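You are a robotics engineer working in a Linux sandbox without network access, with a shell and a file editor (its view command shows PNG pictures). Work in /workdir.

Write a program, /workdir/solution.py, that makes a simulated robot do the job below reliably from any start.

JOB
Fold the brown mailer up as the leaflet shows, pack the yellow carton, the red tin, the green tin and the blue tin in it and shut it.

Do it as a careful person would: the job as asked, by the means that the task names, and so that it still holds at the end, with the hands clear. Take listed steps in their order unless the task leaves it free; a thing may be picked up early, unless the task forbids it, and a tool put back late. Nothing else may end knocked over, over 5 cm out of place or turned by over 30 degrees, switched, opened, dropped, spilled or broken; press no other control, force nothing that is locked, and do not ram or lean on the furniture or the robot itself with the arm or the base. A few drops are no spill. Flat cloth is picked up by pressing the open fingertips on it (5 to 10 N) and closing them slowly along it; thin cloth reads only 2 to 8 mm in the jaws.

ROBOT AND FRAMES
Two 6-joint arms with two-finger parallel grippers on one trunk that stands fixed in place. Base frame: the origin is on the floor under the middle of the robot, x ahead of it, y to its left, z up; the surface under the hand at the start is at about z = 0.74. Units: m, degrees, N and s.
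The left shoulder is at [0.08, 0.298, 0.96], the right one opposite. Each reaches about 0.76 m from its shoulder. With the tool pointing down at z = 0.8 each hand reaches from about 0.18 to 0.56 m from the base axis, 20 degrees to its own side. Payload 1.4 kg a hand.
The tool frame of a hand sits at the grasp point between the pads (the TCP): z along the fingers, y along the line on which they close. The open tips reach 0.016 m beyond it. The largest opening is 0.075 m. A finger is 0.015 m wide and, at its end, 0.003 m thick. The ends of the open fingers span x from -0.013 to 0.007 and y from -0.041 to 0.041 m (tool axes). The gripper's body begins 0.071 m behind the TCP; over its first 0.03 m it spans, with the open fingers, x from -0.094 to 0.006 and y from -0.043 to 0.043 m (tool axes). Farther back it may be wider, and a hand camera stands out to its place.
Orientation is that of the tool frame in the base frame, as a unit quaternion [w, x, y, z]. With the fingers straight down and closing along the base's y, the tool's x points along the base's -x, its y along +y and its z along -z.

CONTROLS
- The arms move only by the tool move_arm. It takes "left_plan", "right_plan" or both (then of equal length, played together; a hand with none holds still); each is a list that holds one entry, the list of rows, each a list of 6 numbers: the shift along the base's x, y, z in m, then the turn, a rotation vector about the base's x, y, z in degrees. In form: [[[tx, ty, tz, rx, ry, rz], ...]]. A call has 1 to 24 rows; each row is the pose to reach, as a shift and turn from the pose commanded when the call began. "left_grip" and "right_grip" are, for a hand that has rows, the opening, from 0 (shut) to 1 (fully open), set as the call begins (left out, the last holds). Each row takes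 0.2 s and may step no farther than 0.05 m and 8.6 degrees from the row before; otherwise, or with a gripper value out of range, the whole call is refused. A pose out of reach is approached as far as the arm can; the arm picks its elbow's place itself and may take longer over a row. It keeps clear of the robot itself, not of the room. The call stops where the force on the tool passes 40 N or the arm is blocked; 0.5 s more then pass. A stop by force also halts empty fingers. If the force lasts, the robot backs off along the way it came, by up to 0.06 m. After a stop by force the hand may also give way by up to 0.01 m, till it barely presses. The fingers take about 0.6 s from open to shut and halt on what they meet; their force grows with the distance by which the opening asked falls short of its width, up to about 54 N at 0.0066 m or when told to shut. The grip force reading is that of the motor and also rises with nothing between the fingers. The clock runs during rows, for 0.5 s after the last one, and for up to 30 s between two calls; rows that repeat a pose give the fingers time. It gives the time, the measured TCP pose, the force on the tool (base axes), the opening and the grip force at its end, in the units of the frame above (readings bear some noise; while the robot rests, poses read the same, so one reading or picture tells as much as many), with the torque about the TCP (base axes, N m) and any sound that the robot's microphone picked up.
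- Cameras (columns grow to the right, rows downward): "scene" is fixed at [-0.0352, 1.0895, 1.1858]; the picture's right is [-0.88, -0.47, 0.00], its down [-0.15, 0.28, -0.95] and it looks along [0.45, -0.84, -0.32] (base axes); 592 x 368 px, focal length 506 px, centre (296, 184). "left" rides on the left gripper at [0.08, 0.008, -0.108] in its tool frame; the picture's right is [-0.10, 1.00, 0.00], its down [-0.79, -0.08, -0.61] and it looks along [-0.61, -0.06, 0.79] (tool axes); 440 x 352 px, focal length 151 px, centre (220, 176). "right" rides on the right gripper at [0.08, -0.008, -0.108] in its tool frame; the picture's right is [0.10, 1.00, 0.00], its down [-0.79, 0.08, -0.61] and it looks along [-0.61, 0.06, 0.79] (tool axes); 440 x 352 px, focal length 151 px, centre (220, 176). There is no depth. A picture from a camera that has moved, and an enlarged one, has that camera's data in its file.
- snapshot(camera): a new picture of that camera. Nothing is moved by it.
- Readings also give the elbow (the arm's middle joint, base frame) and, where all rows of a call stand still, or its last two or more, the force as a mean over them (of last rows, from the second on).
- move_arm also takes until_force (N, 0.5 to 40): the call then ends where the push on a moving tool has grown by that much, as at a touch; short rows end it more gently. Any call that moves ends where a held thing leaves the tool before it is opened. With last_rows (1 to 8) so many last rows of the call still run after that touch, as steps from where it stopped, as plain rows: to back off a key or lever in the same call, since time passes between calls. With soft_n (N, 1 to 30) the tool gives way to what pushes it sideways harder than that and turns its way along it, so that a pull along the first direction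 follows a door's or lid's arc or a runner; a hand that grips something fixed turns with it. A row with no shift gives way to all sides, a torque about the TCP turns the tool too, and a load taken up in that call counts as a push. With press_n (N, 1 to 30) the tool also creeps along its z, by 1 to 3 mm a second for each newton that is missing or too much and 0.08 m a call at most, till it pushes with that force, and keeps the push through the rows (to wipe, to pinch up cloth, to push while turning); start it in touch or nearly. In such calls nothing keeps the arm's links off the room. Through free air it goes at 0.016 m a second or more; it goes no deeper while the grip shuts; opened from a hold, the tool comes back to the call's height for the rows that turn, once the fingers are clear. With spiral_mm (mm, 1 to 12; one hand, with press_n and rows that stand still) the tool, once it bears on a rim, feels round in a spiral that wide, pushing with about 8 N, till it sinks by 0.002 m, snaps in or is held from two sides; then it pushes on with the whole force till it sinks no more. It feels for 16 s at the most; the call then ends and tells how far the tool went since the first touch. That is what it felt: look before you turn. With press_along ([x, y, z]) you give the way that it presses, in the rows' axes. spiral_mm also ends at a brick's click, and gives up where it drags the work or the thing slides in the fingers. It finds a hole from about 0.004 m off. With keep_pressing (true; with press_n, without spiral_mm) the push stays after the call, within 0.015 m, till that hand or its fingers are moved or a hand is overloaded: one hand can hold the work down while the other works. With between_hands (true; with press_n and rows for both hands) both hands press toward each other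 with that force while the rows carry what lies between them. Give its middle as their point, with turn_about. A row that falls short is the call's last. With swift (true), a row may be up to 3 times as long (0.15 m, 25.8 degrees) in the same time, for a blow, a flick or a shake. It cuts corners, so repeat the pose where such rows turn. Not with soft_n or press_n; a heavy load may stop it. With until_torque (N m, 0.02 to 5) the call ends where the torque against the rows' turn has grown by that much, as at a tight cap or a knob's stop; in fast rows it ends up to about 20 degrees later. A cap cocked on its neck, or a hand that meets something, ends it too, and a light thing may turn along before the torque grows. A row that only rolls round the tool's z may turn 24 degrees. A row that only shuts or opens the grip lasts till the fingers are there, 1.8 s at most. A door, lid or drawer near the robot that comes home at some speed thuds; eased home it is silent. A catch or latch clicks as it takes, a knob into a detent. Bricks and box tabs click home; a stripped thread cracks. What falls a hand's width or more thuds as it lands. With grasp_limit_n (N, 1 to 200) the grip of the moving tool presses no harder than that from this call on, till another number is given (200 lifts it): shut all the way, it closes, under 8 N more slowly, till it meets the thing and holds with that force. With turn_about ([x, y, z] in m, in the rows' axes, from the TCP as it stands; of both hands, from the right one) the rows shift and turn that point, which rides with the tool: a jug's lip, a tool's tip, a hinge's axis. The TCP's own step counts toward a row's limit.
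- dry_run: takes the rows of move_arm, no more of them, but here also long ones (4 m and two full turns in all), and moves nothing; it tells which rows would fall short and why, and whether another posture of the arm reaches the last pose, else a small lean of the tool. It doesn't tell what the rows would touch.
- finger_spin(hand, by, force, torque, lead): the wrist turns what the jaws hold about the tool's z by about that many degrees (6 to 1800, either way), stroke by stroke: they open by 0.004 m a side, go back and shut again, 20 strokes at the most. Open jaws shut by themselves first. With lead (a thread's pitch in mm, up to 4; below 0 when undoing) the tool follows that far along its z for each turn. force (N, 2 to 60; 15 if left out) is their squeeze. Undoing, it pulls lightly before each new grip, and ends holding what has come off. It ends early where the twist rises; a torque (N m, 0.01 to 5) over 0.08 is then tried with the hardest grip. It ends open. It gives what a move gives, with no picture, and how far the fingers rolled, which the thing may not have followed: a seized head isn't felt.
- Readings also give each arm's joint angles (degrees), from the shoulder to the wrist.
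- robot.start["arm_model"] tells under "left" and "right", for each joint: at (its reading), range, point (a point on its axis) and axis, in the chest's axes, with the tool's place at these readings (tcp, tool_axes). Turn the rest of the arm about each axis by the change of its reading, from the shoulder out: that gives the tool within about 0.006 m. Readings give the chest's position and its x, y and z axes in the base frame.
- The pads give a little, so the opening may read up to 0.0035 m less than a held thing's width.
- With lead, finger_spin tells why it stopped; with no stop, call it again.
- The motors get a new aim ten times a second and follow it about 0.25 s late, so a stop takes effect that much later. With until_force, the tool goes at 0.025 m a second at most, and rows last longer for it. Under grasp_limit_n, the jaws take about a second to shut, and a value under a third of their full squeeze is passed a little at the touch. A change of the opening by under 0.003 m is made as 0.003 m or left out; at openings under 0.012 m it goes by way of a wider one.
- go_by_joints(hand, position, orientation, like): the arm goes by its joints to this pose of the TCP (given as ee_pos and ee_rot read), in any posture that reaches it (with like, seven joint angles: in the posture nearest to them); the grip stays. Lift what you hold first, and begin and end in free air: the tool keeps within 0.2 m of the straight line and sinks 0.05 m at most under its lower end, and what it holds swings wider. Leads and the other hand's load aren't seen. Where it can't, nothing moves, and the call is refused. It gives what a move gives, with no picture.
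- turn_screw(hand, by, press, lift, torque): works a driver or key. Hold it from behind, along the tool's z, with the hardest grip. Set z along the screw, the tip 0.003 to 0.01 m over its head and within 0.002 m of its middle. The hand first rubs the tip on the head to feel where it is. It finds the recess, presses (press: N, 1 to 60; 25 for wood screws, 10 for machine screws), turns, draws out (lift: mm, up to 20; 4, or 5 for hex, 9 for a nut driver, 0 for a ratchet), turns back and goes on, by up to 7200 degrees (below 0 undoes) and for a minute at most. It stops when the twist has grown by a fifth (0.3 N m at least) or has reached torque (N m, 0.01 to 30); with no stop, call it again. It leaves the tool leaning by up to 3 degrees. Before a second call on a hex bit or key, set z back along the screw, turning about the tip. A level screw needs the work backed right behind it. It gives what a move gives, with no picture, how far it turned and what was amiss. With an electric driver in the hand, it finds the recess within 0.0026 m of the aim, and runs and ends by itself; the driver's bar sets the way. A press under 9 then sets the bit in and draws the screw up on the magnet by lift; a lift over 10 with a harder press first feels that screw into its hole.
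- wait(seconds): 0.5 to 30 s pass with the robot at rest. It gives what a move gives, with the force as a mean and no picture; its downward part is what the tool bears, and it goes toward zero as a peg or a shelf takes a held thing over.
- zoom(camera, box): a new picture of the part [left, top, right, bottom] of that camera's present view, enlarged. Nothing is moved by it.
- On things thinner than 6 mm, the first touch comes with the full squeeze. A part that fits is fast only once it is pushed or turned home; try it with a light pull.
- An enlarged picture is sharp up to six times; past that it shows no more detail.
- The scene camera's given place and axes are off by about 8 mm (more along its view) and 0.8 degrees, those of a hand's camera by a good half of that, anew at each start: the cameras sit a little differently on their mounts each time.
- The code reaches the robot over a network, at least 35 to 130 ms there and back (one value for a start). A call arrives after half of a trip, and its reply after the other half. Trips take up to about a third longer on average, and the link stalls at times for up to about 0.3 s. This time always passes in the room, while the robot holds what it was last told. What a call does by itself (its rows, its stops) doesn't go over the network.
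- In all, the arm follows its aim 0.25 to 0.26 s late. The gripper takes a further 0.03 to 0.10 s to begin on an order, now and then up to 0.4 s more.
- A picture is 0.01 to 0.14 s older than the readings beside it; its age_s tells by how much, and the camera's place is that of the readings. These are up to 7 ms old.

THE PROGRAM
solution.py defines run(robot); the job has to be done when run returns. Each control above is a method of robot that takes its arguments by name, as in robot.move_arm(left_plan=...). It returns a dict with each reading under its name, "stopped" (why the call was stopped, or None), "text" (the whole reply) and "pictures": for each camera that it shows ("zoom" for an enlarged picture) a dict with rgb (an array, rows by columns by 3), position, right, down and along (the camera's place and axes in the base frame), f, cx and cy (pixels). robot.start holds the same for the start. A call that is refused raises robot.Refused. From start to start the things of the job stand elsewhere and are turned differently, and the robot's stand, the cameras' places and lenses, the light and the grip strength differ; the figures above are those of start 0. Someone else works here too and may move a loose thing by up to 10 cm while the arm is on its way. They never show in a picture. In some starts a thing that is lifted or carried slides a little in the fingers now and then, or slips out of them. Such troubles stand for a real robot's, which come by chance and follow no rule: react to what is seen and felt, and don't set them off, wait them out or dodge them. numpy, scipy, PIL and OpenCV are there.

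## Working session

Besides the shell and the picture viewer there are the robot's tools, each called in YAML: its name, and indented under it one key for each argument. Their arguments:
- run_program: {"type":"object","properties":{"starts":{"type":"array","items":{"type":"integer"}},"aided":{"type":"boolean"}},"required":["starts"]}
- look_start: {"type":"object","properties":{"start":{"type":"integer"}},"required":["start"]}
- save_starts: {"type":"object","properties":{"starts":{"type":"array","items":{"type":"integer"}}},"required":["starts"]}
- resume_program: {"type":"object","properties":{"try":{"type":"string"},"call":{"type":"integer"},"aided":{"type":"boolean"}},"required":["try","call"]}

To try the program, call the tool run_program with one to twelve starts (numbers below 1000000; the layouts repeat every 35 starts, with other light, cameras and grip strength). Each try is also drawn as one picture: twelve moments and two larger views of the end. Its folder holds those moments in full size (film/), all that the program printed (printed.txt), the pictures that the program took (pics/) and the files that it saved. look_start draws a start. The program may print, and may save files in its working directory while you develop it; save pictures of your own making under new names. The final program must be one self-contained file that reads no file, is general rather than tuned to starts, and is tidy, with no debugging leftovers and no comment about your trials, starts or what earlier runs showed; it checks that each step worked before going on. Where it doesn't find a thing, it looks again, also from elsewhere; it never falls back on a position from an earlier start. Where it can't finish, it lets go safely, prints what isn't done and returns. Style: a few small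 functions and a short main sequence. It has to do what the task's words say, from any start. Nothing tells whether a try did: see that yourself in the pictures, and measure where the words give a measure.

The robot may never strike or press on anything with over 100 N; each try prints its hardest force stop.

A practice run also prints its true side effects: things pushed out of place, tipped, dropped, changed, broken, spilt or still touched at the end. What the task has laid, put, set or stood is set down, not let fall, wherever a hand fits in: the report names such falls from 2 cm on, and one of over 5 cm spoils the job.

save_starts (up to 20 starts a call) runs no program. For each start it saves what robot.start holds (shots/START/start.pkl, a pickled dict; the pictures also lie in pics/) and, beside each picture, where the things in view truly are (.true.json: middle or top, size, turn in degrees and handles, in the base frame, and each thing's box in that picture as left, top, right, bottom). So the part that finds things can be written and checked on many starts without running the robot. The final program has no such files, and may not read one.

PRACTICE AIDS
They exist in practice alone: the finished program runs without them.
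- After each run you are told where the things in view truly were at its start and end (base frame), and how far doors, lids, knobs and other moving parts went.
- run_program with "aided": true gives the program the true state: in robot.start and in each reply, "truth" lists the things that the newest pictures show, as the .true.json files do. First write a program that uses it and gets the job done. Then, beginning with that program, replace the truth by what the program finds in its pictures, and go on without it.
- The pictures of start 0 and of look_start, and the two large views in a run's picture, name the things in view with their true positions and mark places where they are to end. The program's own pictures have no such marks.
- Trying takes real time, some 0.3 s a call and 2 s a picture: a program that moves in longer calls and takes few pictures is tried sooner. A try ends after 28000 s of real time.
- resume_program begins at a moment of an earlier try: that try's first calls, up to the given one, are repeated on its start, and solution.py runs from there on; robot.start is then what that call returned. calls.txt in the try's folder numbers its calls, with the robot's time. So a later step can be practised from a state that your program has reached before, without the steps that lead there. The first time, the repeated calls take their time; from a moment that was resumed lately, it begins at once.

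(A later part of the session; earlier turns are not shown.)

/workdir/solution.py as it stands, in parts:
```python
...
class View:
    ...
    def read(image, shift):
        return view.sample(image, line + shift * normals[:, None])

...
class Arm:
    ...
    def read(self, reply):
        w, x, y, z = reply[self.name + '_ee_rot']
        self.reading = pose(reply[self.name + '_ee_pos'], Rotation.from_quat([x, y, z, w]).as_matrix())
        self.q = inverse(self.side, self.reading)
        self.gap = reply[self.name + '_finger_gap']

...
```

```bash
cd /workdir && cat dev/final.sh && sh dev/final.sh && wc -l solution.py && grep -n "print(" solution.py && python3 -c "import ast;ast.parse(open('solution.py').read())" && ls dev
```

```text
#!/bin/sh
cd /workdir; cat src/[1-8]*.py > solution.py; python3 -m py_compile solution.py
2336 solution.py
2321:        print('The hands could not be brought clear.')
2334:        print(f'Stopped, as {why}. Not done: {", ".join(left)}.')
an.py
ang.py
base.py
brush.py
cast.py
colors.py
colors2.py
crops.py
e1.py
e10.py
e11.py
e12.py
e13.py
e14.py
e15.py
e16.py
e17.py
e18.py
e2.py
e3.py
e4.py
e5.py
e6.py
e7.py
e8.py
e9.py
ed.py
ends.py
feas.py
feasD.py
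feasD2.py
feasD3.py
feasD4.py
final.sh
flat.py
foot.py
fp.py
fr.py
fr2.py
full.py
harness.py
harness_old.py
last.sh
layouts.pkl
layouts.py
lib.py
mk.sh
over.py
p.py
peeky.py
pics.py
pk.py
plan_map.py
point.py
points
pries.py
res.py
rig0.py
rolls.py
sheet.py
show.py
smoke.py
solution_102.py
surv.py
t.py
t10.py
t2.py
t3.py
t4.py
t5.py
t6.py
t7.py
t8.py
t9.py
tend.py
tips.py
tr.py
trest.py
zs.py
```

```bash
cd /workdir && cat dev/ends.py && python3 dev/ends.py 112
```

```text
"""ends.py run : last scene zoom of each try, and the packed view"""
import sys, glob, os, re
from PIL import Image, ImageDraw
run=sys.argv[1]
ds=sorted(glob.glob(f'runs/{run}_start*'), key=lambda d:int(d.split('start')[1]))
if len(sys.argv)>2: ds=[d for d in ds if d.split('start')[1] in sys.argv[2].split(',')]
def pics(d): return sorted(glob.glob(d+'/pics/*.png'), key=lambda f:int(os.path.basename(f).split('_')[0]))
W=Image.new('RGB',(4*400,((len(ds)+3)//4)*280),'white'); V=W.copy()
for i,d in enumerate(ds):
    ps=pics(d)
    im=Image.open(ps[-1]).convert('RGB'); w,h=im.size
    im=im.crop((int(w*.22),int(h*.25),int(w*.78),int(h*.8))).resize((400,280),Image.LANCZOS)
    ImageDraw.Draw(im).text((4,4),d.split('/')[1],fill='red'); W.paste(im,(i%4*400,i//4*280))
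    kinds=[os.path.basename(f).split('_')[1][:-4] for f in ps]
    k=len(ps)
    while k>=3 and kinds[k-3:k]==['left','right','zoom']: k-=3
    im=Image.open(ps[k-1]).convert('RGB').resize((400,280),Image.LANCZOS)
    ImageDraw.Draw(im).text((4,4),d.split('/')[1]+' '+os.path.basename(ps[k-1]),fill='red'); V.paste(im,(i%4*400,i//4*280))
W.save('/tmp/a.png'); V.save('/tmp/b.png')
```

View /tmp/a.png

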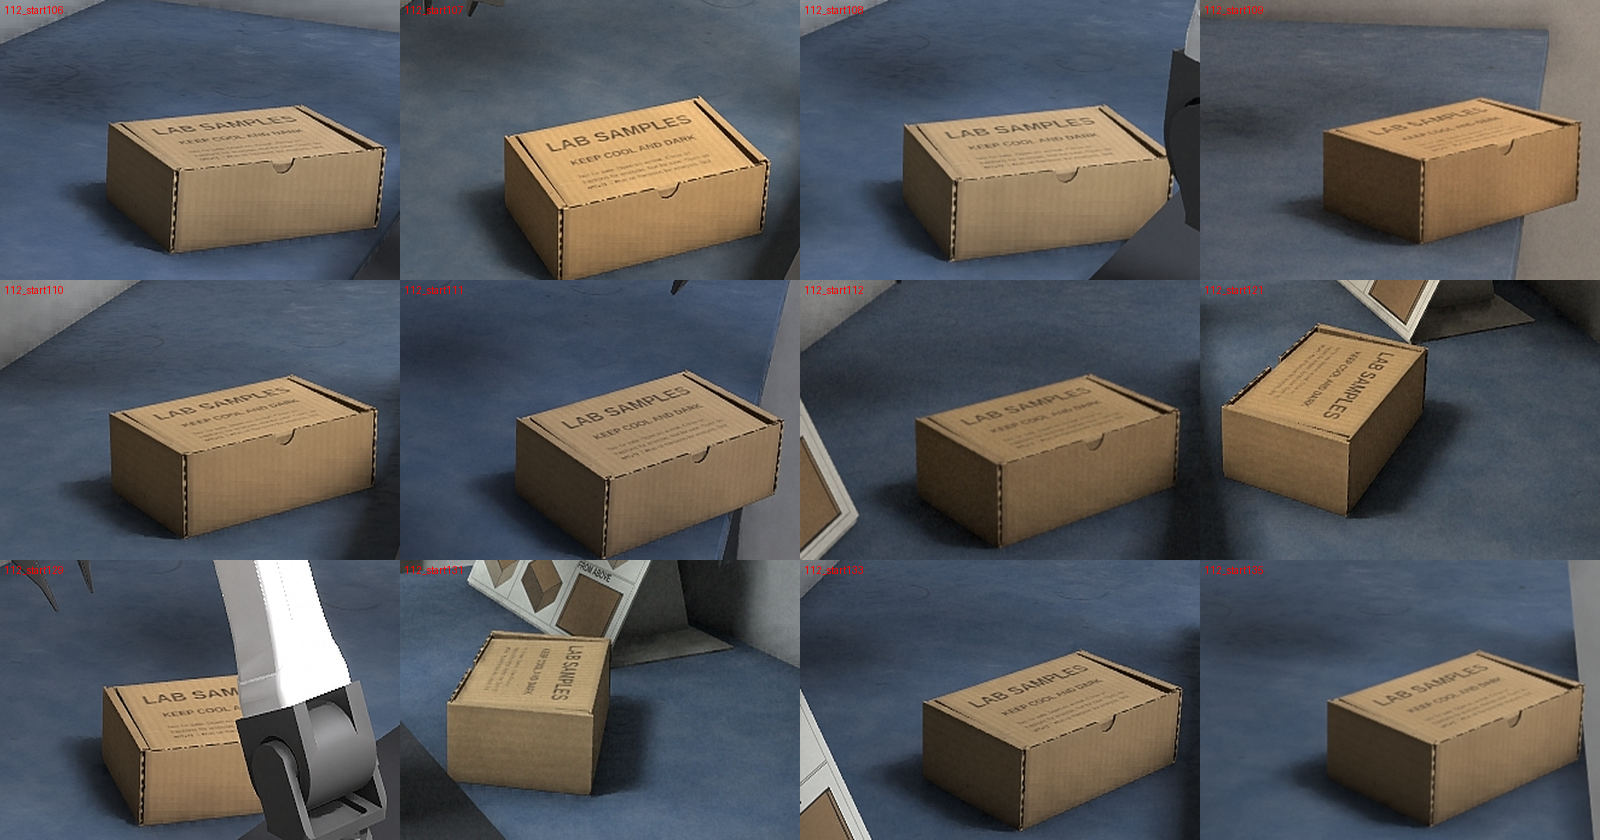

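View /tmp/b.png

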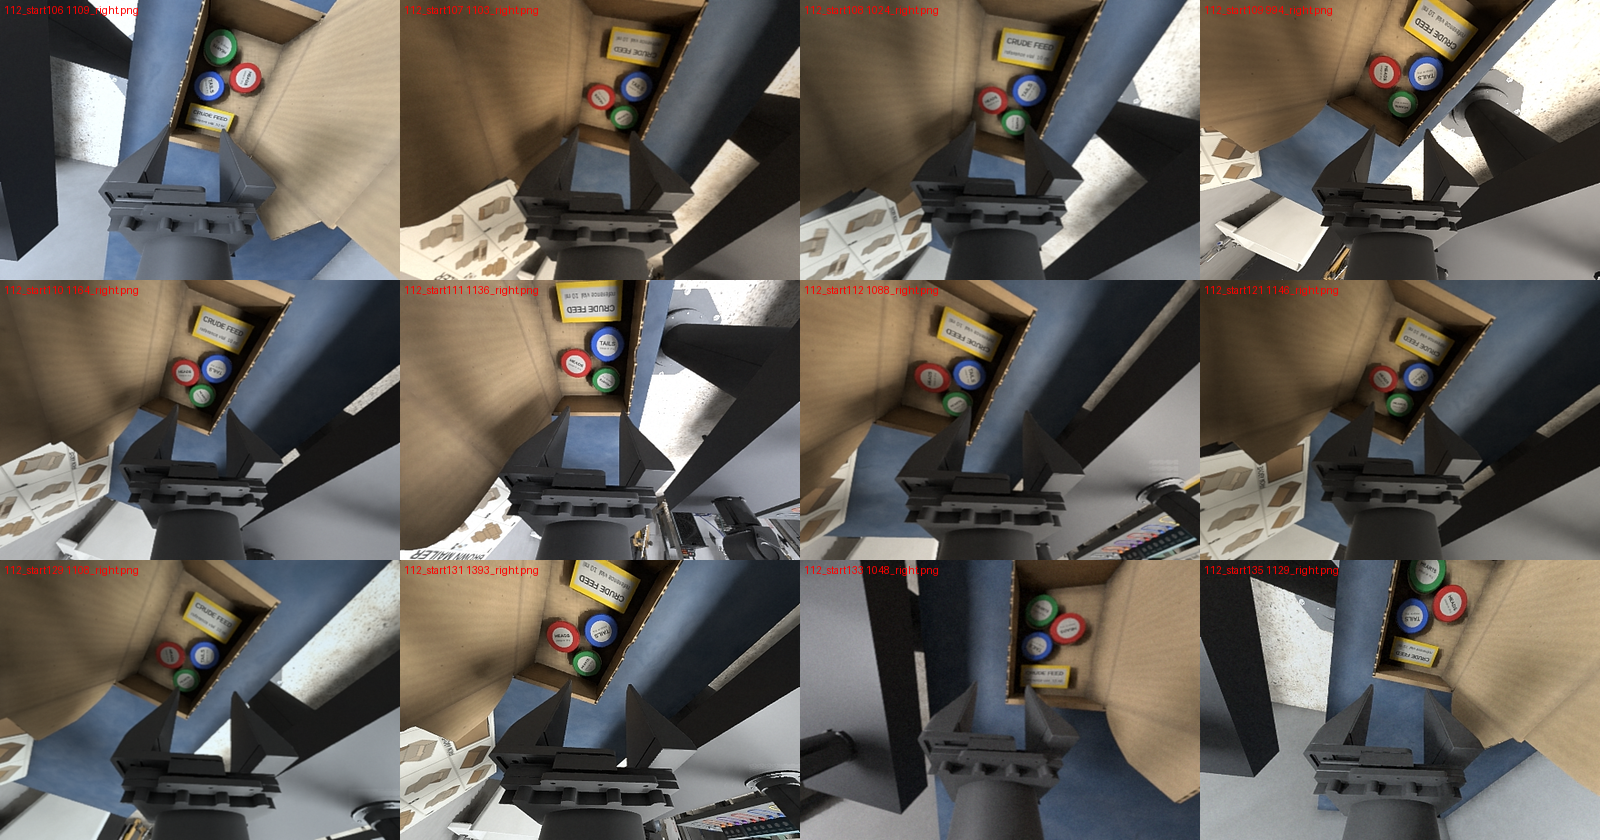

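```bash
cd /workdir && sed -n 1,800p solution.py
```

```text
"""Fold the brown mailer, pack the carton and the three tins in it, and shut it.

The mailer is modelled as hinged panels and fitted to the cameras' pictures; the flat blank also serves to learn
where the hands truly are. Each fold is planned on that model, played, checked by sight, and done anew if it failed.
The main sequence is at the end of the file.
"""
import copy
import itertools
from functools import partial

import cv2
import numpy as np
from scipy.ndimage import map_coordinates
from scipy.optimize import least_squares
from scipy.spatial.transform import Rotation

SIDE = {'left': 1, 'right': -1}
OTHER = {'left': 'right', 'right': 'left'}
TABLE = 0.74
X, Y, Z = np.eye(3)


class Failed(Exception):
    """A step could not be done."""


# ---------------------------------------------------------------- geometry

def unit(v):
    v = np.asarray(v, float)
    return v / np.maximum(np.linalg.norm(v, axis=-1, keepdims=True), 1e-12)


def dot(a, b):
    return (a * b).sum(-1)


def sind(deg):
    return np.sin(np.radians(deg))


def cosd(deg):
    return np.cos(np.radians(deg))


def angle(y, x):
    return np.degrees(np.arctan2(y, x))


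def rot(axis, deg):
    return Rotation.from_rotvec(unit(axis) * np.radians(deg)).as_matrix()


def rotvec(R):
    return Rotation.from_matrix(R).as_rotvec(degrees=True)


def pose(p=(0, 0, 0), R=np.eye(3)):
    p, R = np.asarray(p, float), np.asarray(R, float)
    T = np.zeros(np.broadcast_shapes(p.shape[:-1], R.shape[:-2]) + (4, 4))
    T[..., :3, :3], T[..., :3, 3], T[..., 3, 3] = R, p, 1
    return T


def small(x):
    """A pose from a shift in mm and a rotation vector in degrees."""
    return pose(np.asarray(x[:3]) / 1000, cv2.Rodrigues(np.radians(np.asarray(x[3:6], float)))[0])


def inv(T):
    R = np.swapaxes(T[..., :3, :3], -1, -2)
    return pose(-(R @ T[..., :3, 3:])[..., 0], R)


def apply(T, points):
    return np.asarray(points, float) @ T[:3, :3].T + T[:3, 3]


def turn_about(point, axis, deg):
    R = cv2.Rodrigues(unit(axis) * np.radians(deg))[0]
    return pose(point - R @ point, R)


def offset(A, B):
    """Shift (m) and turn (degrees) that lead from pose A to pose B."""
    return np.r_[B[:3, 3] - A[:3, 3], rotvec(B[:3, :3] @ A[:3, :3].T)]


def shifted(A, step):
    return pose(A[:3, 3] + step[:3], cv2.Rodrigues(np.radians(step[3:]))[0] @ A[:3, :3])


def distance(A, B):
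    step = offset(A, B)
    return np.linalg.norm(step[:3]), np.linalg.norm(step[3:])


def within(A, B, shift, turn):
    return np.less(distance(A, B), (shift, turn)).all()


def moved(poses, shift):
    return pose(shift) @ poses


def blend(A, B, share):
    return shifted(A, offset(A, B) * share)


def in_steps(rows, shift, turn):
    """Rows of poses (one for each hand) that lead from the first of these rows through the others in short steps."""
    steps = []
    for last, row in zip(rows, rows[1:]):
        count = int(np.max([np.divide(distance(A, B), (shift, turn)) for A, B in zip(last, row)])) + 1
        steps += [[blend(A, B, (i + 1) / count) for A, B in zip(last, row)] for i in range(count)]
    return np.array(steps)


def on_table(x, y, yaw):
    return pose([x, y, TABLE], rot(Z, yaw))


def axes(z, x_hint):
    z = unit(z)
    x = unit(x_hint - z * dot(z, x_hint)[..., None])
    return np.stack([x, np.cross(z, x), z], -1)


def leaning(lean, toward, spin=0):
    """Fingers down, with the hand leaning toward a compass angle; without spin, one finger lies over the other."""
    back = cosd(toward) * X + sind(toward) * Y
    return axes(-sind(lean) * back - cosd(lean) * Z, np.cross(Z, back)) @ rot(Z, spin)


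DOWN = axes(-Z, -X)


# ---------------------------------------------------------------- arm kinematics

UPPER_ARM, FOREARM, FOREARM_BEND, WRIST_LINK = 0.264, 0.2522, 13.78, 0.074
WRIST = np.array([-0.0441, 0, -0.1665])
JOINT_RANGE = np.array([[-148, 173], [-88, 118], [37, 175], [-88, 88], [2, 178], [-118, 118]], float)


def arm_plane(side, swing):
    heading = -side * swing[..., None]
    return cosd(heading) * X + sind(heading) * Y, cosd(heading) * Y - sind(heading) * X


def forward(side, q):
    """Tool pose, and shoulder, elbow, wrist joint and wrist centre, for joint angles q."""
    out, across = arm_plane(side, q[..., 0])
    pitch = np.cumsum(q[..., 1:4], -1) - [0, FOREARM_BEND, 0]
    links = [sind(pitch[..., i, None]) * out + cosd(pitch[..., i, None]) * Z for i in range(3)]
    joints = [np.array([0.06, 0.3 * side, 0.96]) + 0.02 * out]
    for link, length in zip(links, (UPPER_ARM, FOREARM, WRIST_LINK)):
        joints.append(joints[-1] + length * link)
    z = sind(q[..., 4, None]) * links[2] - side * cosd(q[..., 4, None]) * across
    level = np.cross(across, links[2])
    R = axes(z, cosd(q[..., 5, None]) * level - side * sind(q[..., 5, None]) * np.cross(z, level))
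    return pose(joints[-1] - R @ WRIST, R), np.stack(joints, -2)


def inverse(side, T):
    """Joint angles for tool poses T; out of reach shows as an elbow angle below its range."""
    x, z = T[..., :3, 0], T[..., :3, 2]
    wrist = T[..., :3, 3] + T[..., :3, :3] @ WRIST - [0.06, 0.3 * side, 0.96]
    swing = -side * angle(wrist[..., 1], wrist[..., 0])
    out, across = arm_plane(side, np.asarray(swing))
    link = unit(z - across * dot(z, across)[..., None])
    level = np.cross(across, link)
    joint = wrist - WRIST_LINK * link - 0.02 * out
    bend = (dot(joint, joint) - UPPER_ARM ** 2 - FOREARM ** 2) / (2 * UPPER_ARM * FOREARM)
    elbow = np.degrees(np.arccos(np.clip(bend, -1, 1)))
    lift = angle(dot(joint, out), joint[..., 2]) - angle(FOREARM * sind(elbow), UPPER_ARM + FOREARM * cosd(elbow))
    elbow = elbow + FOREARM_BEND
    pitch = angle(dot(link, out), link[..., 2]) % 360
    return np.stack([swing, lift, elbow, pitch - lift - elbow, angle(dot(z, link), -side * dot(z, across)),
                     angle(-side * dot(x, np.cross(z, level)), dot(x, level))], -1)


def own_room(q):
    """The gap of the hand's camera to the upper arm, or of the wrist to the shoulder's axis, over which the arm would flip."""
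    tool, joints = forward(1, q)
    camera, upper = (tool @ [0.09, 0, -0.12, 1])[..., :3] - joints[..., 0, :], unit(joints[..., 1, :] - joints[..., 0, :])
    beside = np.linalg.norm(camera - upper * np.clip(dot(camera, upper), 0, UPPER_ARM)[..., None], axis=-1)
    return np.minimum(beside - 0.065, dot(joints[..., 3, :] - joints[..., 0, :], arm_plane(1, q[..., 0])[0]) - 0.03)


def joint_room(q):
    """Degrees left to the nearest joint limit, or till the arm is in its own way."""
    return np.minimum(np.minimum(q - JOINT_RANGE[:, 0], JOINT_RANGE[:, 1] - q).min(-1), 300 * own_room(q))


# ---------------------------------------------------------------- the mailer as a tree of hinged panels

CARD = 0.0028


class Panel:
    """A convex piece of the flat blank (mm; x runs from front to lid, y to the left), hinged along its first edge."""

    def __init__(self, parent, outline, creases=(0,), mirror=(1, 1)):
        self.parent, self.creases = parent, creases
        self.outline = np.c_[np.array(outline) * mirror / 1000, np.full(len(outline), CARD / 2)]
        self.edges = np.roll(self.outline, -1, 0) - self.outline
        normals = unit(np.cross(self.edges, Z))
        self.normals = normals * np.sign(dot(normals, self.outline - self.outline.mean(0)))[:, None]
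        self.hinge = self.outline[:2].mean(0)
        self.out = -self.normals[0]
        self.axis = np.cross(self.out, Z)

    def beyond(self, points):
        """How far points of the flat blank lie outside the outline (negative within)."""
        return (points @ self.normals.T - dot(self.normals, self.outline)).max(-1)


def blank():
    wall = [(64, -100), (64, 100), (128.6, 100), (128.6, -100)]
    ear = [(127.3, 100), (66.8, 100), (67.5, 157), (70, 160.3), (111.5, 160.3), (125.5, 134)]
    tuck = [(253.3, -88), (253.3, 88), (296, 88), (308.5, 82.5), (313.8, 70), (313.8, -70), (308.5, -82.5), (296, -88)]
    wing = [(248.7, 91.6), (130.5, 91.6), (140, 114.6), (160, 133.6), (185, 148.4), (229, 148.4)]
    panels = {
        'base': Panel(None, [(-64, -103.2), (-64, 103.2), (64, 103.2), (64, -103.2)], (0, 1, 2, 3)),
        'front': Panel('base', wall, (0, 1, 3), (-1, 1)),
        'back': Panel('base', wall, (0, 1, 2, 3)),
        'lid': Panel('back', [(128.6, -91.6), (128.6, 91.6), (253.3, 91.6), (253.3, -91.6)], (0, 1, 2, 3)),
        'tuck': Panel('lid', tuck)}
    for name, s in SIDE.items():
        panels.update({
            name + ' front ear': Panel('front', ear, mirror=(-1, s)),
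            name + ' back ear': Panel('back', ear, mirror=(1, s)),
            name + ' wing': Panel('lid', wing, mirror=(1, s)),
            name + ' outer': Panel('base', [(-65.3, 103.2), (65.3, 103.2), (65.3, 168.3), (-65.3, 168.3)], (0, 2), (1, s)),
            name + ' top': Panel(name + ' outer', [(-62, 168.3), (62, 168.3), (62, 175.2), (-62, 175.2)], (0, 2), (1, s)),
            name + ' inner': Panel(name + ' top', [(-61.7, 175.2), (61.7, 175.2), (58.8, 238.5), (-58.8, 238.5)],
                                   mirror=(1, s))})
    return panels


PANELS = blank()
HINGES = list(PANELS)[1:]


def lineage(name):
    return [name] + lineage(PANELS[name].parent) if name != 'base' else []


class Mailer:
    """Where the mailer stands and how far each crease is folded (degrees)."""

    def __init__(self, place, angles=None):
        self.place = place
        self.angles = dict.fromkeys(HINGES, 0.0) | (angles or {})
        self.frames = {'base': place}
        for name in HINGES:
            panel = PANELS[name]
            self.frames[name] = self.frames[panel.parent] @ turn_about(panel.hinge, panel.axis, self.angles[name])

    def folded(self, angles):
        return Mailer(self.place, self.angles | angles)

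    def at(self, place):
        return Mailer(place, self.angles)

    def slid(self, goal, count):
        return [self.at(blend(self.place, goal, share)) for share in np.linspace(0, 1, count)]

    def rim(self):
        frames = np.array(list(self.frames.values()))[EDGE_PANEL]
        return (frames[:, :3, :3] @ EDGE_POINT[..., None])[..., 0] + frames[:, :3, 3]

    def point(self, name, along, out, above=0.0):
        """A point of a panel: along its hinge, out from it, and above its inner face."""
        panel = PANELS[name]
        return apply(self.frames[name], panel.hinge + along * np.abs(panel.axis) + out * panel.out + above * Z)

    def way(self, name, vector):
        return self.frames[name][:3, :3] @ vector

    def clearance(self, points, names=PANELS):
        """Distance from the points to the nearest of these panels."""
        least = np.full(points.shape[:-1], np.inf)
        for name in names:
            local = apply(inv(self.frames[name]), points)
            least = np.minimum(least, np.hypot(np.maximum(PANELS[name].beyond(local), 0), local[..., 2] - CARD / 2))
        return least - CARD / 2

    def hits(self, eye, points):
        """For each panel, where rays from the eye meet it: 1 at the given points, infinite for a miss."""
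        shares = []
        for name, panel in PANELS.items():
            back = inv(self.frames[name])
            start, ray = apply(back, eye), (points - eye) @ back[:3, :3].T
            share = (CARD / 2 - start[2]) / (ray[:, 2] + 1e-12)
            shares.append(np.where((share > 0) & (panel.beyond(start + share[:, None] * ray) < 0), share, np.inf))
        return np.array(shares).T


def edge_samples():
    """Points along all panel edges: panel number, place, outward normal, and whether the edge is a crease."""
    rows = []
    for number, panel in enumerate(PANELS.values()):
        for i, (start, edge, normal) in enumerate(zip(panel.outline, panel.edges, panel.normals)):
            length = np.linalg.norm(edge)
            for step in np.arange(0.004, length - 0.003, 0.004):
                p = start + edge * step / length
                notch, tab = p[0] < -0.128 and abs(p[1]) < 0.013, abs(p[1]) > 0.238 and 0.019 < abs(p[0]) < 0.05
                if not notch and not tab:
                    rows.append((number, p, normal, i in panel.creases))
    return [np.array(column) for column in zip(*rows)]


EDGE_PANEL, EDGE_POINT, EDGE_NORMAL, EDGE_CREASE = edge_samples()
CARRIES = np.array([[hinge in lineage(name) for hinge in HINGES] for name in PANELS])


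# ---------------------------------------------------------------- seeing the mailer

def stated_pose(picture):
    R = Rotation.from_matrix(np.array([picture['right'], picture['down'], picture['along']]).T).as_matrix()
    return pose(picture['position'], R)


CARD_COLOUR, TABLE_COLOUR = np.array([255, 217, 168]), np.array([74, 87, 102])


class Tint:
    """What a camera does to colours: the gains that undo its cast, and whether it washes the card out to white."""

    def __init__(self, view=None, blank=None):
        self.gains, self.washed = np.ones(3), False
        if view is not None:
            within_it = silhouette(view, blank) > 0
            beside = ~within_it & (cv2.dilate(within_it.astype(np.uint8), np.ones((61, 61))) > 0)
            sound = (view.rgb.max(2) < 245) & (view.rgb.min(2) > 20)
            casts = np.log(np.vstack([view.rgb[sound & within_it & (view.warmth > 0.08)] / CARD_COLOUR,
                                      view.rgb[sound & beside & (view.warmth < -0.05)] / TABLE_COLOUR, np.ones((200, 3))]))
            self.gains = np.exp(np.median(casts.mean(1, keepdims=True) - casts, 0))
            self.washed = (self.white(view.rgb) & within_it).sum() > 0.15 * within_it.sum()

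    @staticmethod
    def white(rgb):
        return (rgb[..., 0] > 248) & (rgb.min(2) > 195)

    def undone(self, rgb):
        return np.where(self.washed & self.white(rgb)[..., None], CARD_COLOUR, rgb * self.gains).astype(np.float32)


class View:
    """A picture, the best guess of its camera's pose, and the doubt of that guess (mm, degrees)."""

    def __init__(self, picture, tint, camera=None, doubt=(15, 4)):
        self.guess = self.camera = stated_pose(picture) if camera is None else camera
        self.doubt = np.repeat(doubt, 3)
        self.f, self.centre = picture['f'], np.array([picture['cx'], picture['cy']]) - 0.5
        self.rgb = cv2.GaussianBlur(tint.undone(picture['rgb']), (0, 0), 0.7)
        red, _, blue = np.moveaxis(self.rgb, -1, 0)
        self.warmth = (red - blue) / (red + blue + 10)
        self.tone = red - 0.5 * blue
        tins = cv2.dilate((colour_mask(self, 'blue') | colour_mask(self, 'green')).astype(np.uint8), np.ones((5, 5)))
        self.card = (self.warmth > 0.14).astype(np.float32) - ((self.warmth < -0.06) & (tins == 0))

    def project(self, points):
        local = apply(inv(self.camera), points)
        return self.f * local[..., :2] / np.maximum(local[..., 2:], 1e-3) + self.centre

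    def rays(self, pixels):
        flat = (np.asarray(pixels, float) - self.centre) / self.f
        return np.concatenate([flat, np.ones_like(flat[..., :1])], -1) @ self.camera[:3, :3].T
< truncated lines 371-493 >
...[name]) for name in spans)

    mailer, ways = guess, np.array([sign * np.eye(6)[i] * size for i, size in ((0, 1), (1, 1), (5, 300)) for sign in (1, -1)])
    for steps in ((0.032, 0.016, 0.008, 0.004), (0.008, 0.004)):
        for step in steps:
            last = None
            while mailer is not last:
                last, mailer = mailer, max([mailer] + [mailer.at(shifted(mailer.place, way * step)) for way in ways], key=score)
        for name, (low, high) in spans.items():
            mailer = max([mailer] + [mailer.folded({name: a}) for a in np.arange(low, high, 4)], key=score)
    return mailer


CELL = 0.005
GRID = np.stack(np.meshgrid(np.arange(-0.3, 1.3, CELL), np.arange(-0.9, 1.0, CELL), TABLE, indexing='ij'), -1)[:, :, 0]


def around(reach):
    span = np.arange(-reach, reach + 1) * CELL
    return np.stack(np.meshgrid(span, span, 0, indexing='ij'), -1)[:, :, 0]


def match_shape(evidence, shape, yaws):
    """The place on the table at which a shape best matches a map of it, and the share that matches."""
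    half, found = len(shape) // 2, (-np.inf,)
    for yaw in yaws:
        turned = cv2.warpAffine(shape.astype(np.float32), cv2.getRotationMatrix2D((half, half), float(yaw), 1), shape.shape)
        _, score, _, (j, i) = cv2.minMaxLoc(cv2.matchTemplate(evidence.astype(np.float32), turned, cv2.TM_CCORR))
        found = max(found, (score, *GRID[i + half, j + half, :2], yaw))
    return on_table(*found[1:]), found[0] / np.abs(shape).sum()


def find_blank(views, yaws=np.arange(-180, 180, 4)):
    """Rough place of the flat blank: the best match of its shape with brown on blue in the views."""
    warmths = [view.sample(view.warmth, view.project(GRID), 0) for view in views]
    beyond = np.min([panel.beyond(around(68)) for panel in PANELS.values()], 0)
    place, share = match_shape(sum((warmth > 0.14) * 1.0 - (warmth < -0.1) for warmth in warmths),
                               np.where(beyond < 0.001, 1, np.where(beyond < 0.04, -1, 0)), yaws)
    return Mailer(place), share


# ---------------------------------------------------------------- seeing the leaflet and the goods

LEAFLET_WIDTH, LEAFLET_HEIGHT, LEAFLET_LEAN = 0.425, 0.27, 0.13
GOODS = {'yellow carton': (0.075, 0.04, 0.022), 'red tin': (0.048, 0.048, 0.02),
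         'green tin': (0.048, 0.048, 0.02), 'blue tin': (0.048, 0.048, 0.02)}
COMPASS = np.array([(cosd(a), sind(a)) for a in range(0, 360, 15)])


def map_table(views):
    """For each cell of the grid, how many views show the blue table there, and how many show something brighter."""
    blue, bright = np.zeros((2, *GRID.shape[:2]))
    for view in views:
        pixels = view.project(GRID)
        warmth, light = view.sample(view.warmth, pixels), view.sample(view.rgb[..., 0], pixels, 0)
        table = (warmth < -0.07) & (light > 20)
        if table.any():
            blue, bright = blue + table, bright + ((warmth > -0.05) & (light > 1.5 * np.median(light[table])))
    return blue, bright


def find_room(views, blank):
    """How near to the robot and how far from it the table reaches, and the pose of the leaflet's lower right corner."""
    blue, bright = map_table(views)
    ends, inside = GRID[(blue > len(views) / 10).sum(1) < 20, 0, 0], blank.place[0, 3]
    near_end, far_end = ends[ends < inside].max(initial=0), ends[ends > inside].min(initial=1)
    x, y, _ = np.moveaxis(around(60), -1, 0)
    strip = (np.abs(x) < 0.028) & (np.abs(y) < LEAFLET_WIDTH / 2 + 0.04)
    foot = strip * np.where((x > 0) & (np.abs(y) < LEAFLET_WIDTH / 2), 1.0, -1.0) * np.where(y < -0.17, 3, 1)
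    paper = bright * (GRID[..., 0] < far_end - 0.04) * (blank.clearance(GRID) > 0.012)
    place, _ = match_shape((paper - blue) / (paper + blue + 1) * (GRID[..., 1] > -0.05), foot, np.arange(-30, 31, 2))
    return (near_end, far_end), place @ pose(-LEAFLET_WIDTH / 2 * Y)


class Item:
    """One of the goods, with the pose of the middle of its foot."""

    def __init__(self, name, place):
        self.name, self.place, self.size, self.round = name, place, np.array(GOODS[name]), 'tin' in name

    def coloured(self):
        """Corners of the coloured part: all of the carton, or the lid of a tin."""
        rim = COMPASS if self.round else [(1, 1), (1, -1), (-1, -1), (-1, 1)]
        return np.array([(x / 2, y / 2, z) for x, y in rim for z in (0.6 * self.round, 0.97)]) * self.size

    def distance(self, points):
        local = apply(inv(self.place), points)
        beyond = np.abs(local - self.size * Z / 2) - self.size / 2
        if self.round:
            beyond[..., 0] = beyond[..., 1] = (np.hypot(local[..., 0], local[..., 1]) - self.size[0] / 2) / 2 ** 0.5
        return np.linalg.norm(np.maximum(beyond, 0), axis=-1)


def colour_mask(view, name):
    red, green, blue = np.moveaxis(np.log(view.rgb + 8), -1, 0)
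    red, blue = red - green, blue - green
    return {'yellow': (blue < -0.62) & (red < 0.35), 'red': (red > 0.48) & (blue > -0.35),
            'green': (red < -0.33) & (blue < -0.05), 'blue': (blue > 0.35) & (red < -0.1)}[name.split()[0]]


def find_item(view, name, height=TABLE):
    """The item that best fits a patch of its colour in the view, and how well (m); None where there is no such patch."""
    mask = colour_mask(view, name)
    count, labels = cv2.connectedComponents(cv2.dilate(mask.astype(np.uint8), np.ones((9, 9))))
    sizes = np.bincount(labels[mask], minlength=count)
    corners, fits = Item(name, np.eye(4)).coloured(), []
    for label in [label for label in np.argsort(-sizes)[:2] if sizes[label] >= 12]:
        pixels = np.argwhere(mask & (labels == label))[:, ::-1]
        extent, start = (pixels @ COMPASS.T).max(0) + 0.4, view.on_level(pixels.mean(0), height + 0.015)
        scale, ray = apply(inv(view.camera), start)[2] / view.f, view.camera[:3, 3] - start

        def place(x):
            return pose([start[0] + x[0] / 1000, start[1] + x[1] / 1000, height], rot(Z, x[2]))

        def misses(x):
            return np.r_[((view.project(apply(place(x), corners)) @ COMPASS.T).max(0) - extent) * scale * 1000, x[2] * 1e-4]

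        for yaw in (0,) if 'tin' in name else (0, 45, 90, 135):
            fit = least_squares(misses, [0, 0, yaw], loss='soft_l1', f_scale=1.5, max_nfev=20)
            fits.append((np.abs(fit.fun).mean() / 1000 + 0.003 * ray @ ray / ray[2], Item(name, place(fit.x))))
    return min(fits, key=lambda fit: fit[0])[::-1] if fits else (None, np.inf)


# ---------------------------------------------------------------- one arm: its true pose and the room it takes

TIP, TIP_HALF = np.array([-0.001, 0, 0.016]), np.array([0.008, 0.003, 0])
FULL_GAP = 0.075
SOFTNESS = np.array([0.12, 0.14, 0.22, 2.6, 2.8, 2.5])  # degrees that a joint gives way for each N m
LEAST_ELBOW = 34  # a straighter arm strays from its way
MOST_LEAD = np.array([0.7, 0.8, 1.0, 4.5, 4.5, 3.0])


def finger_balls():
    """Balls (x, y, z, radius) that fill one finger, with its pad on y = 0."""
    balls = []
    for up, thick, wide in [(2, 4, 13), (6, 4, 17), (10, 4, 20), (15, 5, 25), (20, 5, 29), (26, 6, 34), (33, 8, 40),
                            (42, 12, 48), (53, 17, 60), (68, 22, 95)]:
        count = int(np.ceil((wide - thick) / max(thick, 5))) + 1
        balls += [(x, max(thick / 2 - 1, 0), 16 - up, thick / 2) for x in np.linspace(6 - thick / 2, 6 - wide + thick / 2, count)]
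    return np.array(balls) / 1000


FINGER = finger_balls()
HAND = np.array([(x, y, -76, 14) for x in (-8, -32, -56, -80) for y in (-26, 0, 26)]
                + [(-44, 0, z, 31) for z in (-105, -135, -165)] + [(-80, 0, -100, 16), (90, 0, -120, 22)]
                + [(x, 0, -120, 11) for x in (0, 20, 40, 60)]) / 1000


def hand_balls(gap):
    finger = FINGER + [0, gap / 2, 0, 0]
    return np.vstack([finger, finger * [1, -1, 1, 1], HAND])


class Arm:
    """The motors' readings of an arm, and the corrections that turn them into its true pose."""

    def __init__(self, name, start):
        self.name, self.side = name, SIDE[name]
        self.read(start)
        self.slacken()
        self.command = self.reading
        self.mount = inv(self.reading) @ stated_pose(start['pictures'][name])
        self.eye = self.mount
        self.errors = np.zeros(18)
        self.load = np.zeros((0, 4))

    def slacken(self):
        """Aim at where the arm is, with no push."""
        self.goal, self.lead, self.push, self.push_at = self.q, np.zeros(6), np.zeros(3), TIP

    def read(self, reply):
        w, x, y, z = reply[self.name + '_ee_rot']
        self.reading = pose(reply[self.name + '_ee_pos'], Rotation.from_quat([x, y, z, w]).as_matrix())
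        self.q = inverse(self.side, self.reading)
        self.gap = reply[self.name + '_finger_gap']

    def ends(self, errors):
        """Corrections at the shoulder and at the hand."""
        shoulder = pose([0.06, 0.3 * self.side, 0.96])
        return shoulder @ small(errors[6:12]) @ inv(shoulder), small(errors[12:]) @ self.mount @ inv(self.eye)

    def tool_at(self, q, errors=None):
        errors = self.errors if errors is None else errors
        base, hand = self.ends(errors)
        return base @ forward(self.side, q + errors[:6])[0] @ hand

    def joints_for(self, tools):
        base, hand = self.ends(self.errors)
        return inverse(self.side, inv(base) @ tools @ inv(hand)) - self.errors[:6]

    @property
    def tool(self):
        return self.tool_at(self.q)

    @property
    def aim(self):
        return self.tool_at(self.goal)

    @property
    def tip(self):
        return apply(self.tool, TIP)

    @property
    def camera(self):
        return self.tool @ self.eye

    @property
    def parked(self):
        return pose([0.27, 0.35 * self.side - 0.04, 0.98], rot(Z, -55 * self.side) @ DOWN)

    def parked_balls(self):
        return coarse(self.balls(self.joints_for(self.parked)))

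    def commands(self, q):
        """Poses to ask for, so that the soft joints stand at q while the hand exerts its push."""
        points = forward(self.side, q[:, None] + np.eye(7, 6) * 0.01)[0] @ np.r_[self.push_at, 1]
        torques = (points[:, :6, :3] - points[:, 6:, :3]) @ self.push / np.radians(0.01)
        q = q + self.lead + SOFTNESS * torques
        return forward(self.side, q + np.maximum(LEAST_ELBOW - q[:, 2:3], 0) * [0, -0.49, 1, -0.51, 0, 0])[0]

    def balls(self, q, gap=None):
        """Centres and radii of balls that fill the hand and the arm at joint angles q."""
        tools, joints = self.tool_at(q), forward(self.side, q + self.errors[:6])[1]
        hand = np.vstack([hand_balls(self.gap if gap is None else gap), self.load])
        centres = [hand[:, :3] @ np.swapaxes(tools[..., :3, :3], -1, -2) + tools[..., None, :3, 3]]
        radii = [hand[:, 3]]
        for i, (count, radius) in enumerate([(4, 0.042), (7, 0.037), (2, 0.035)]):
            share = np.linspace(0 if i else 0.3, 1, count, endpoint=False)[:, None]
            centres.append(joints[..., i, None, :] * (1 - share) + joints[..., i + 1, None, :] * share)
            radii.append([radius] * count)
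        motor = unit(np.cross(joints[..., 3, :] - joints[..., 2, :], arm_plane(self.side, q[..., 0])[1]))
        centres.append((joints[..., 3, :] + 0.052 * motor)[..., None, :])
        return np.concatenate(centres, -2), np.concatenate(radii + [[0.038]])


def box_distance(points, low, high):
    return np.linalg.norm(np.maximum(np.maximum(np.array(low) - points, points - np.array(high)), 0), axis=-1)


def ball_gaps(first, second):
    """Least gap between each posture's balls and a second, fixed set of balls."""
    (centres, radii), (others, sizes) = first, second
    square = dot(centres, centres)[..., None] + dot(others, others) - 2 * centres @ others.T
    return (np.sqrt(np.maximum(square, 0)) - sizes - radii[:, None]).min((-1, -2))


def coarse(balls):
    """The same balls without most of the small ones in the fingers."""
    centres, radii = balls
    keep = (radii > 0.005) | (np.arange(len(radii)) % 4 == 0)
    return centres[..., keep, :], np.maximum(radii[keep], 0.006)


# ---------------------------------------------------------------- both arms in the room

class Cell:
    """The robot and what it knows of the table."""

    def __init__(self, robot):
        self.robot = robot
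        self.arms = {name: Arm(name, robot.start) for name in SIDE}
        self.tints, self.scene = {}, None
        self.mailer, self.leaflet, self.table, self.items = None, None, (0, 1), {}
        self.loose, self.locked, self.clicks, self.variety = set(), set(), 0, 0
        self.random = np.random.default_rng(0)

    def other(self, arm):
        return self.arms[OTHER[arm.name]]

    def borne(self, points, margin=0.01):
        return (points[..., 0] > self.table[0] + margin) & (points[..., 0] < self.table[1] - margin)

    def room_at(self, points):
        """Distance from the points to the robot's plate and post, the wall and the leaflet."""
        x, y, z = np.moveaxis(apply(inv(self.leaflet), points), -1, 0)
        face = (z * LEAFLET_LEAN - x * LEAFLET_HEIGHT) / np.hypot(LEAFLET_LEAN, LEAFLET_HEIGHT)
        return np.min([box_distance(points, (-0.08, -0.44, 0.8), (0.16, 0.44, 0.86)) - 0.02,
                       box_distance(points, (-0.08, -0.03, 0.8), (-0.01, 0.03, 2)) - 0.02, self.table[1] - points[..., 0],
                       np.max([face, -y, y - LEAFLET_WIDTH, z - LEAFLET_HEIGHT], 0) - 0.005], 0)

    def fixed_gaps(self, balls):
        """Least gap of each posture to the room and the goods."""
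        centres, radii = balls
        gaps = self.room_at(centres)
        for item in self.items.values():
            gaps = np.minimum(gaps, item.distance(centres))
        return (gaps - radii).min(-1)

    def gaps(self, arm, q, gap=None):
        """Least gap of each posture to anything, the table, the mailer and the other arm included."""
        centres, radii = balls = arm.balls(q, gap)
        other = self.other(arm)
        gaps = np.minimum(centres[..., 2] - TABLE, self.mailer.clearance(centres)) - radii
        return np.min([gaps.min(-1), self.fixed_gaps(balls), 2 * own_room(q),
                       ball_gaps(coarse(balls), coarse(other.balls(other.q))) - 0.01], 0)

    def play(self, postures, grip=None, **options):
        """Send each arm's postures as rows. Tells whether all of them ran."""
        arms = list(postures)
        rows = np.stack([arm.commands(postures[arm]) for arm in arms], 1)
        steps = in_steps([[arm.command for arm in arms], *rows], 0.048, 8.3)
        if grip is not None:
            options |= {arm.name + '_grip': min(grip / FULL_GAP, 1) for arm in arms}
        for part in np.split(steps, range(24, len(steps), 24)):
            plans = {arm.name + '_plan': [[offset(arm.command, row).tolist() for row in part[:, i]]] for i, arm in enumerate(arms)}
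            reply = self.robot.move_arm(**plans, **options)
            self.clicks += str(reply.get('heard')).count('click')
            for arm in self.arms.values():
```

```bash
cd /workdir && cp solution.py dev/solution_113.py && rm -rf src_113 && cp -r src src_113
```

```text
(no output)
```

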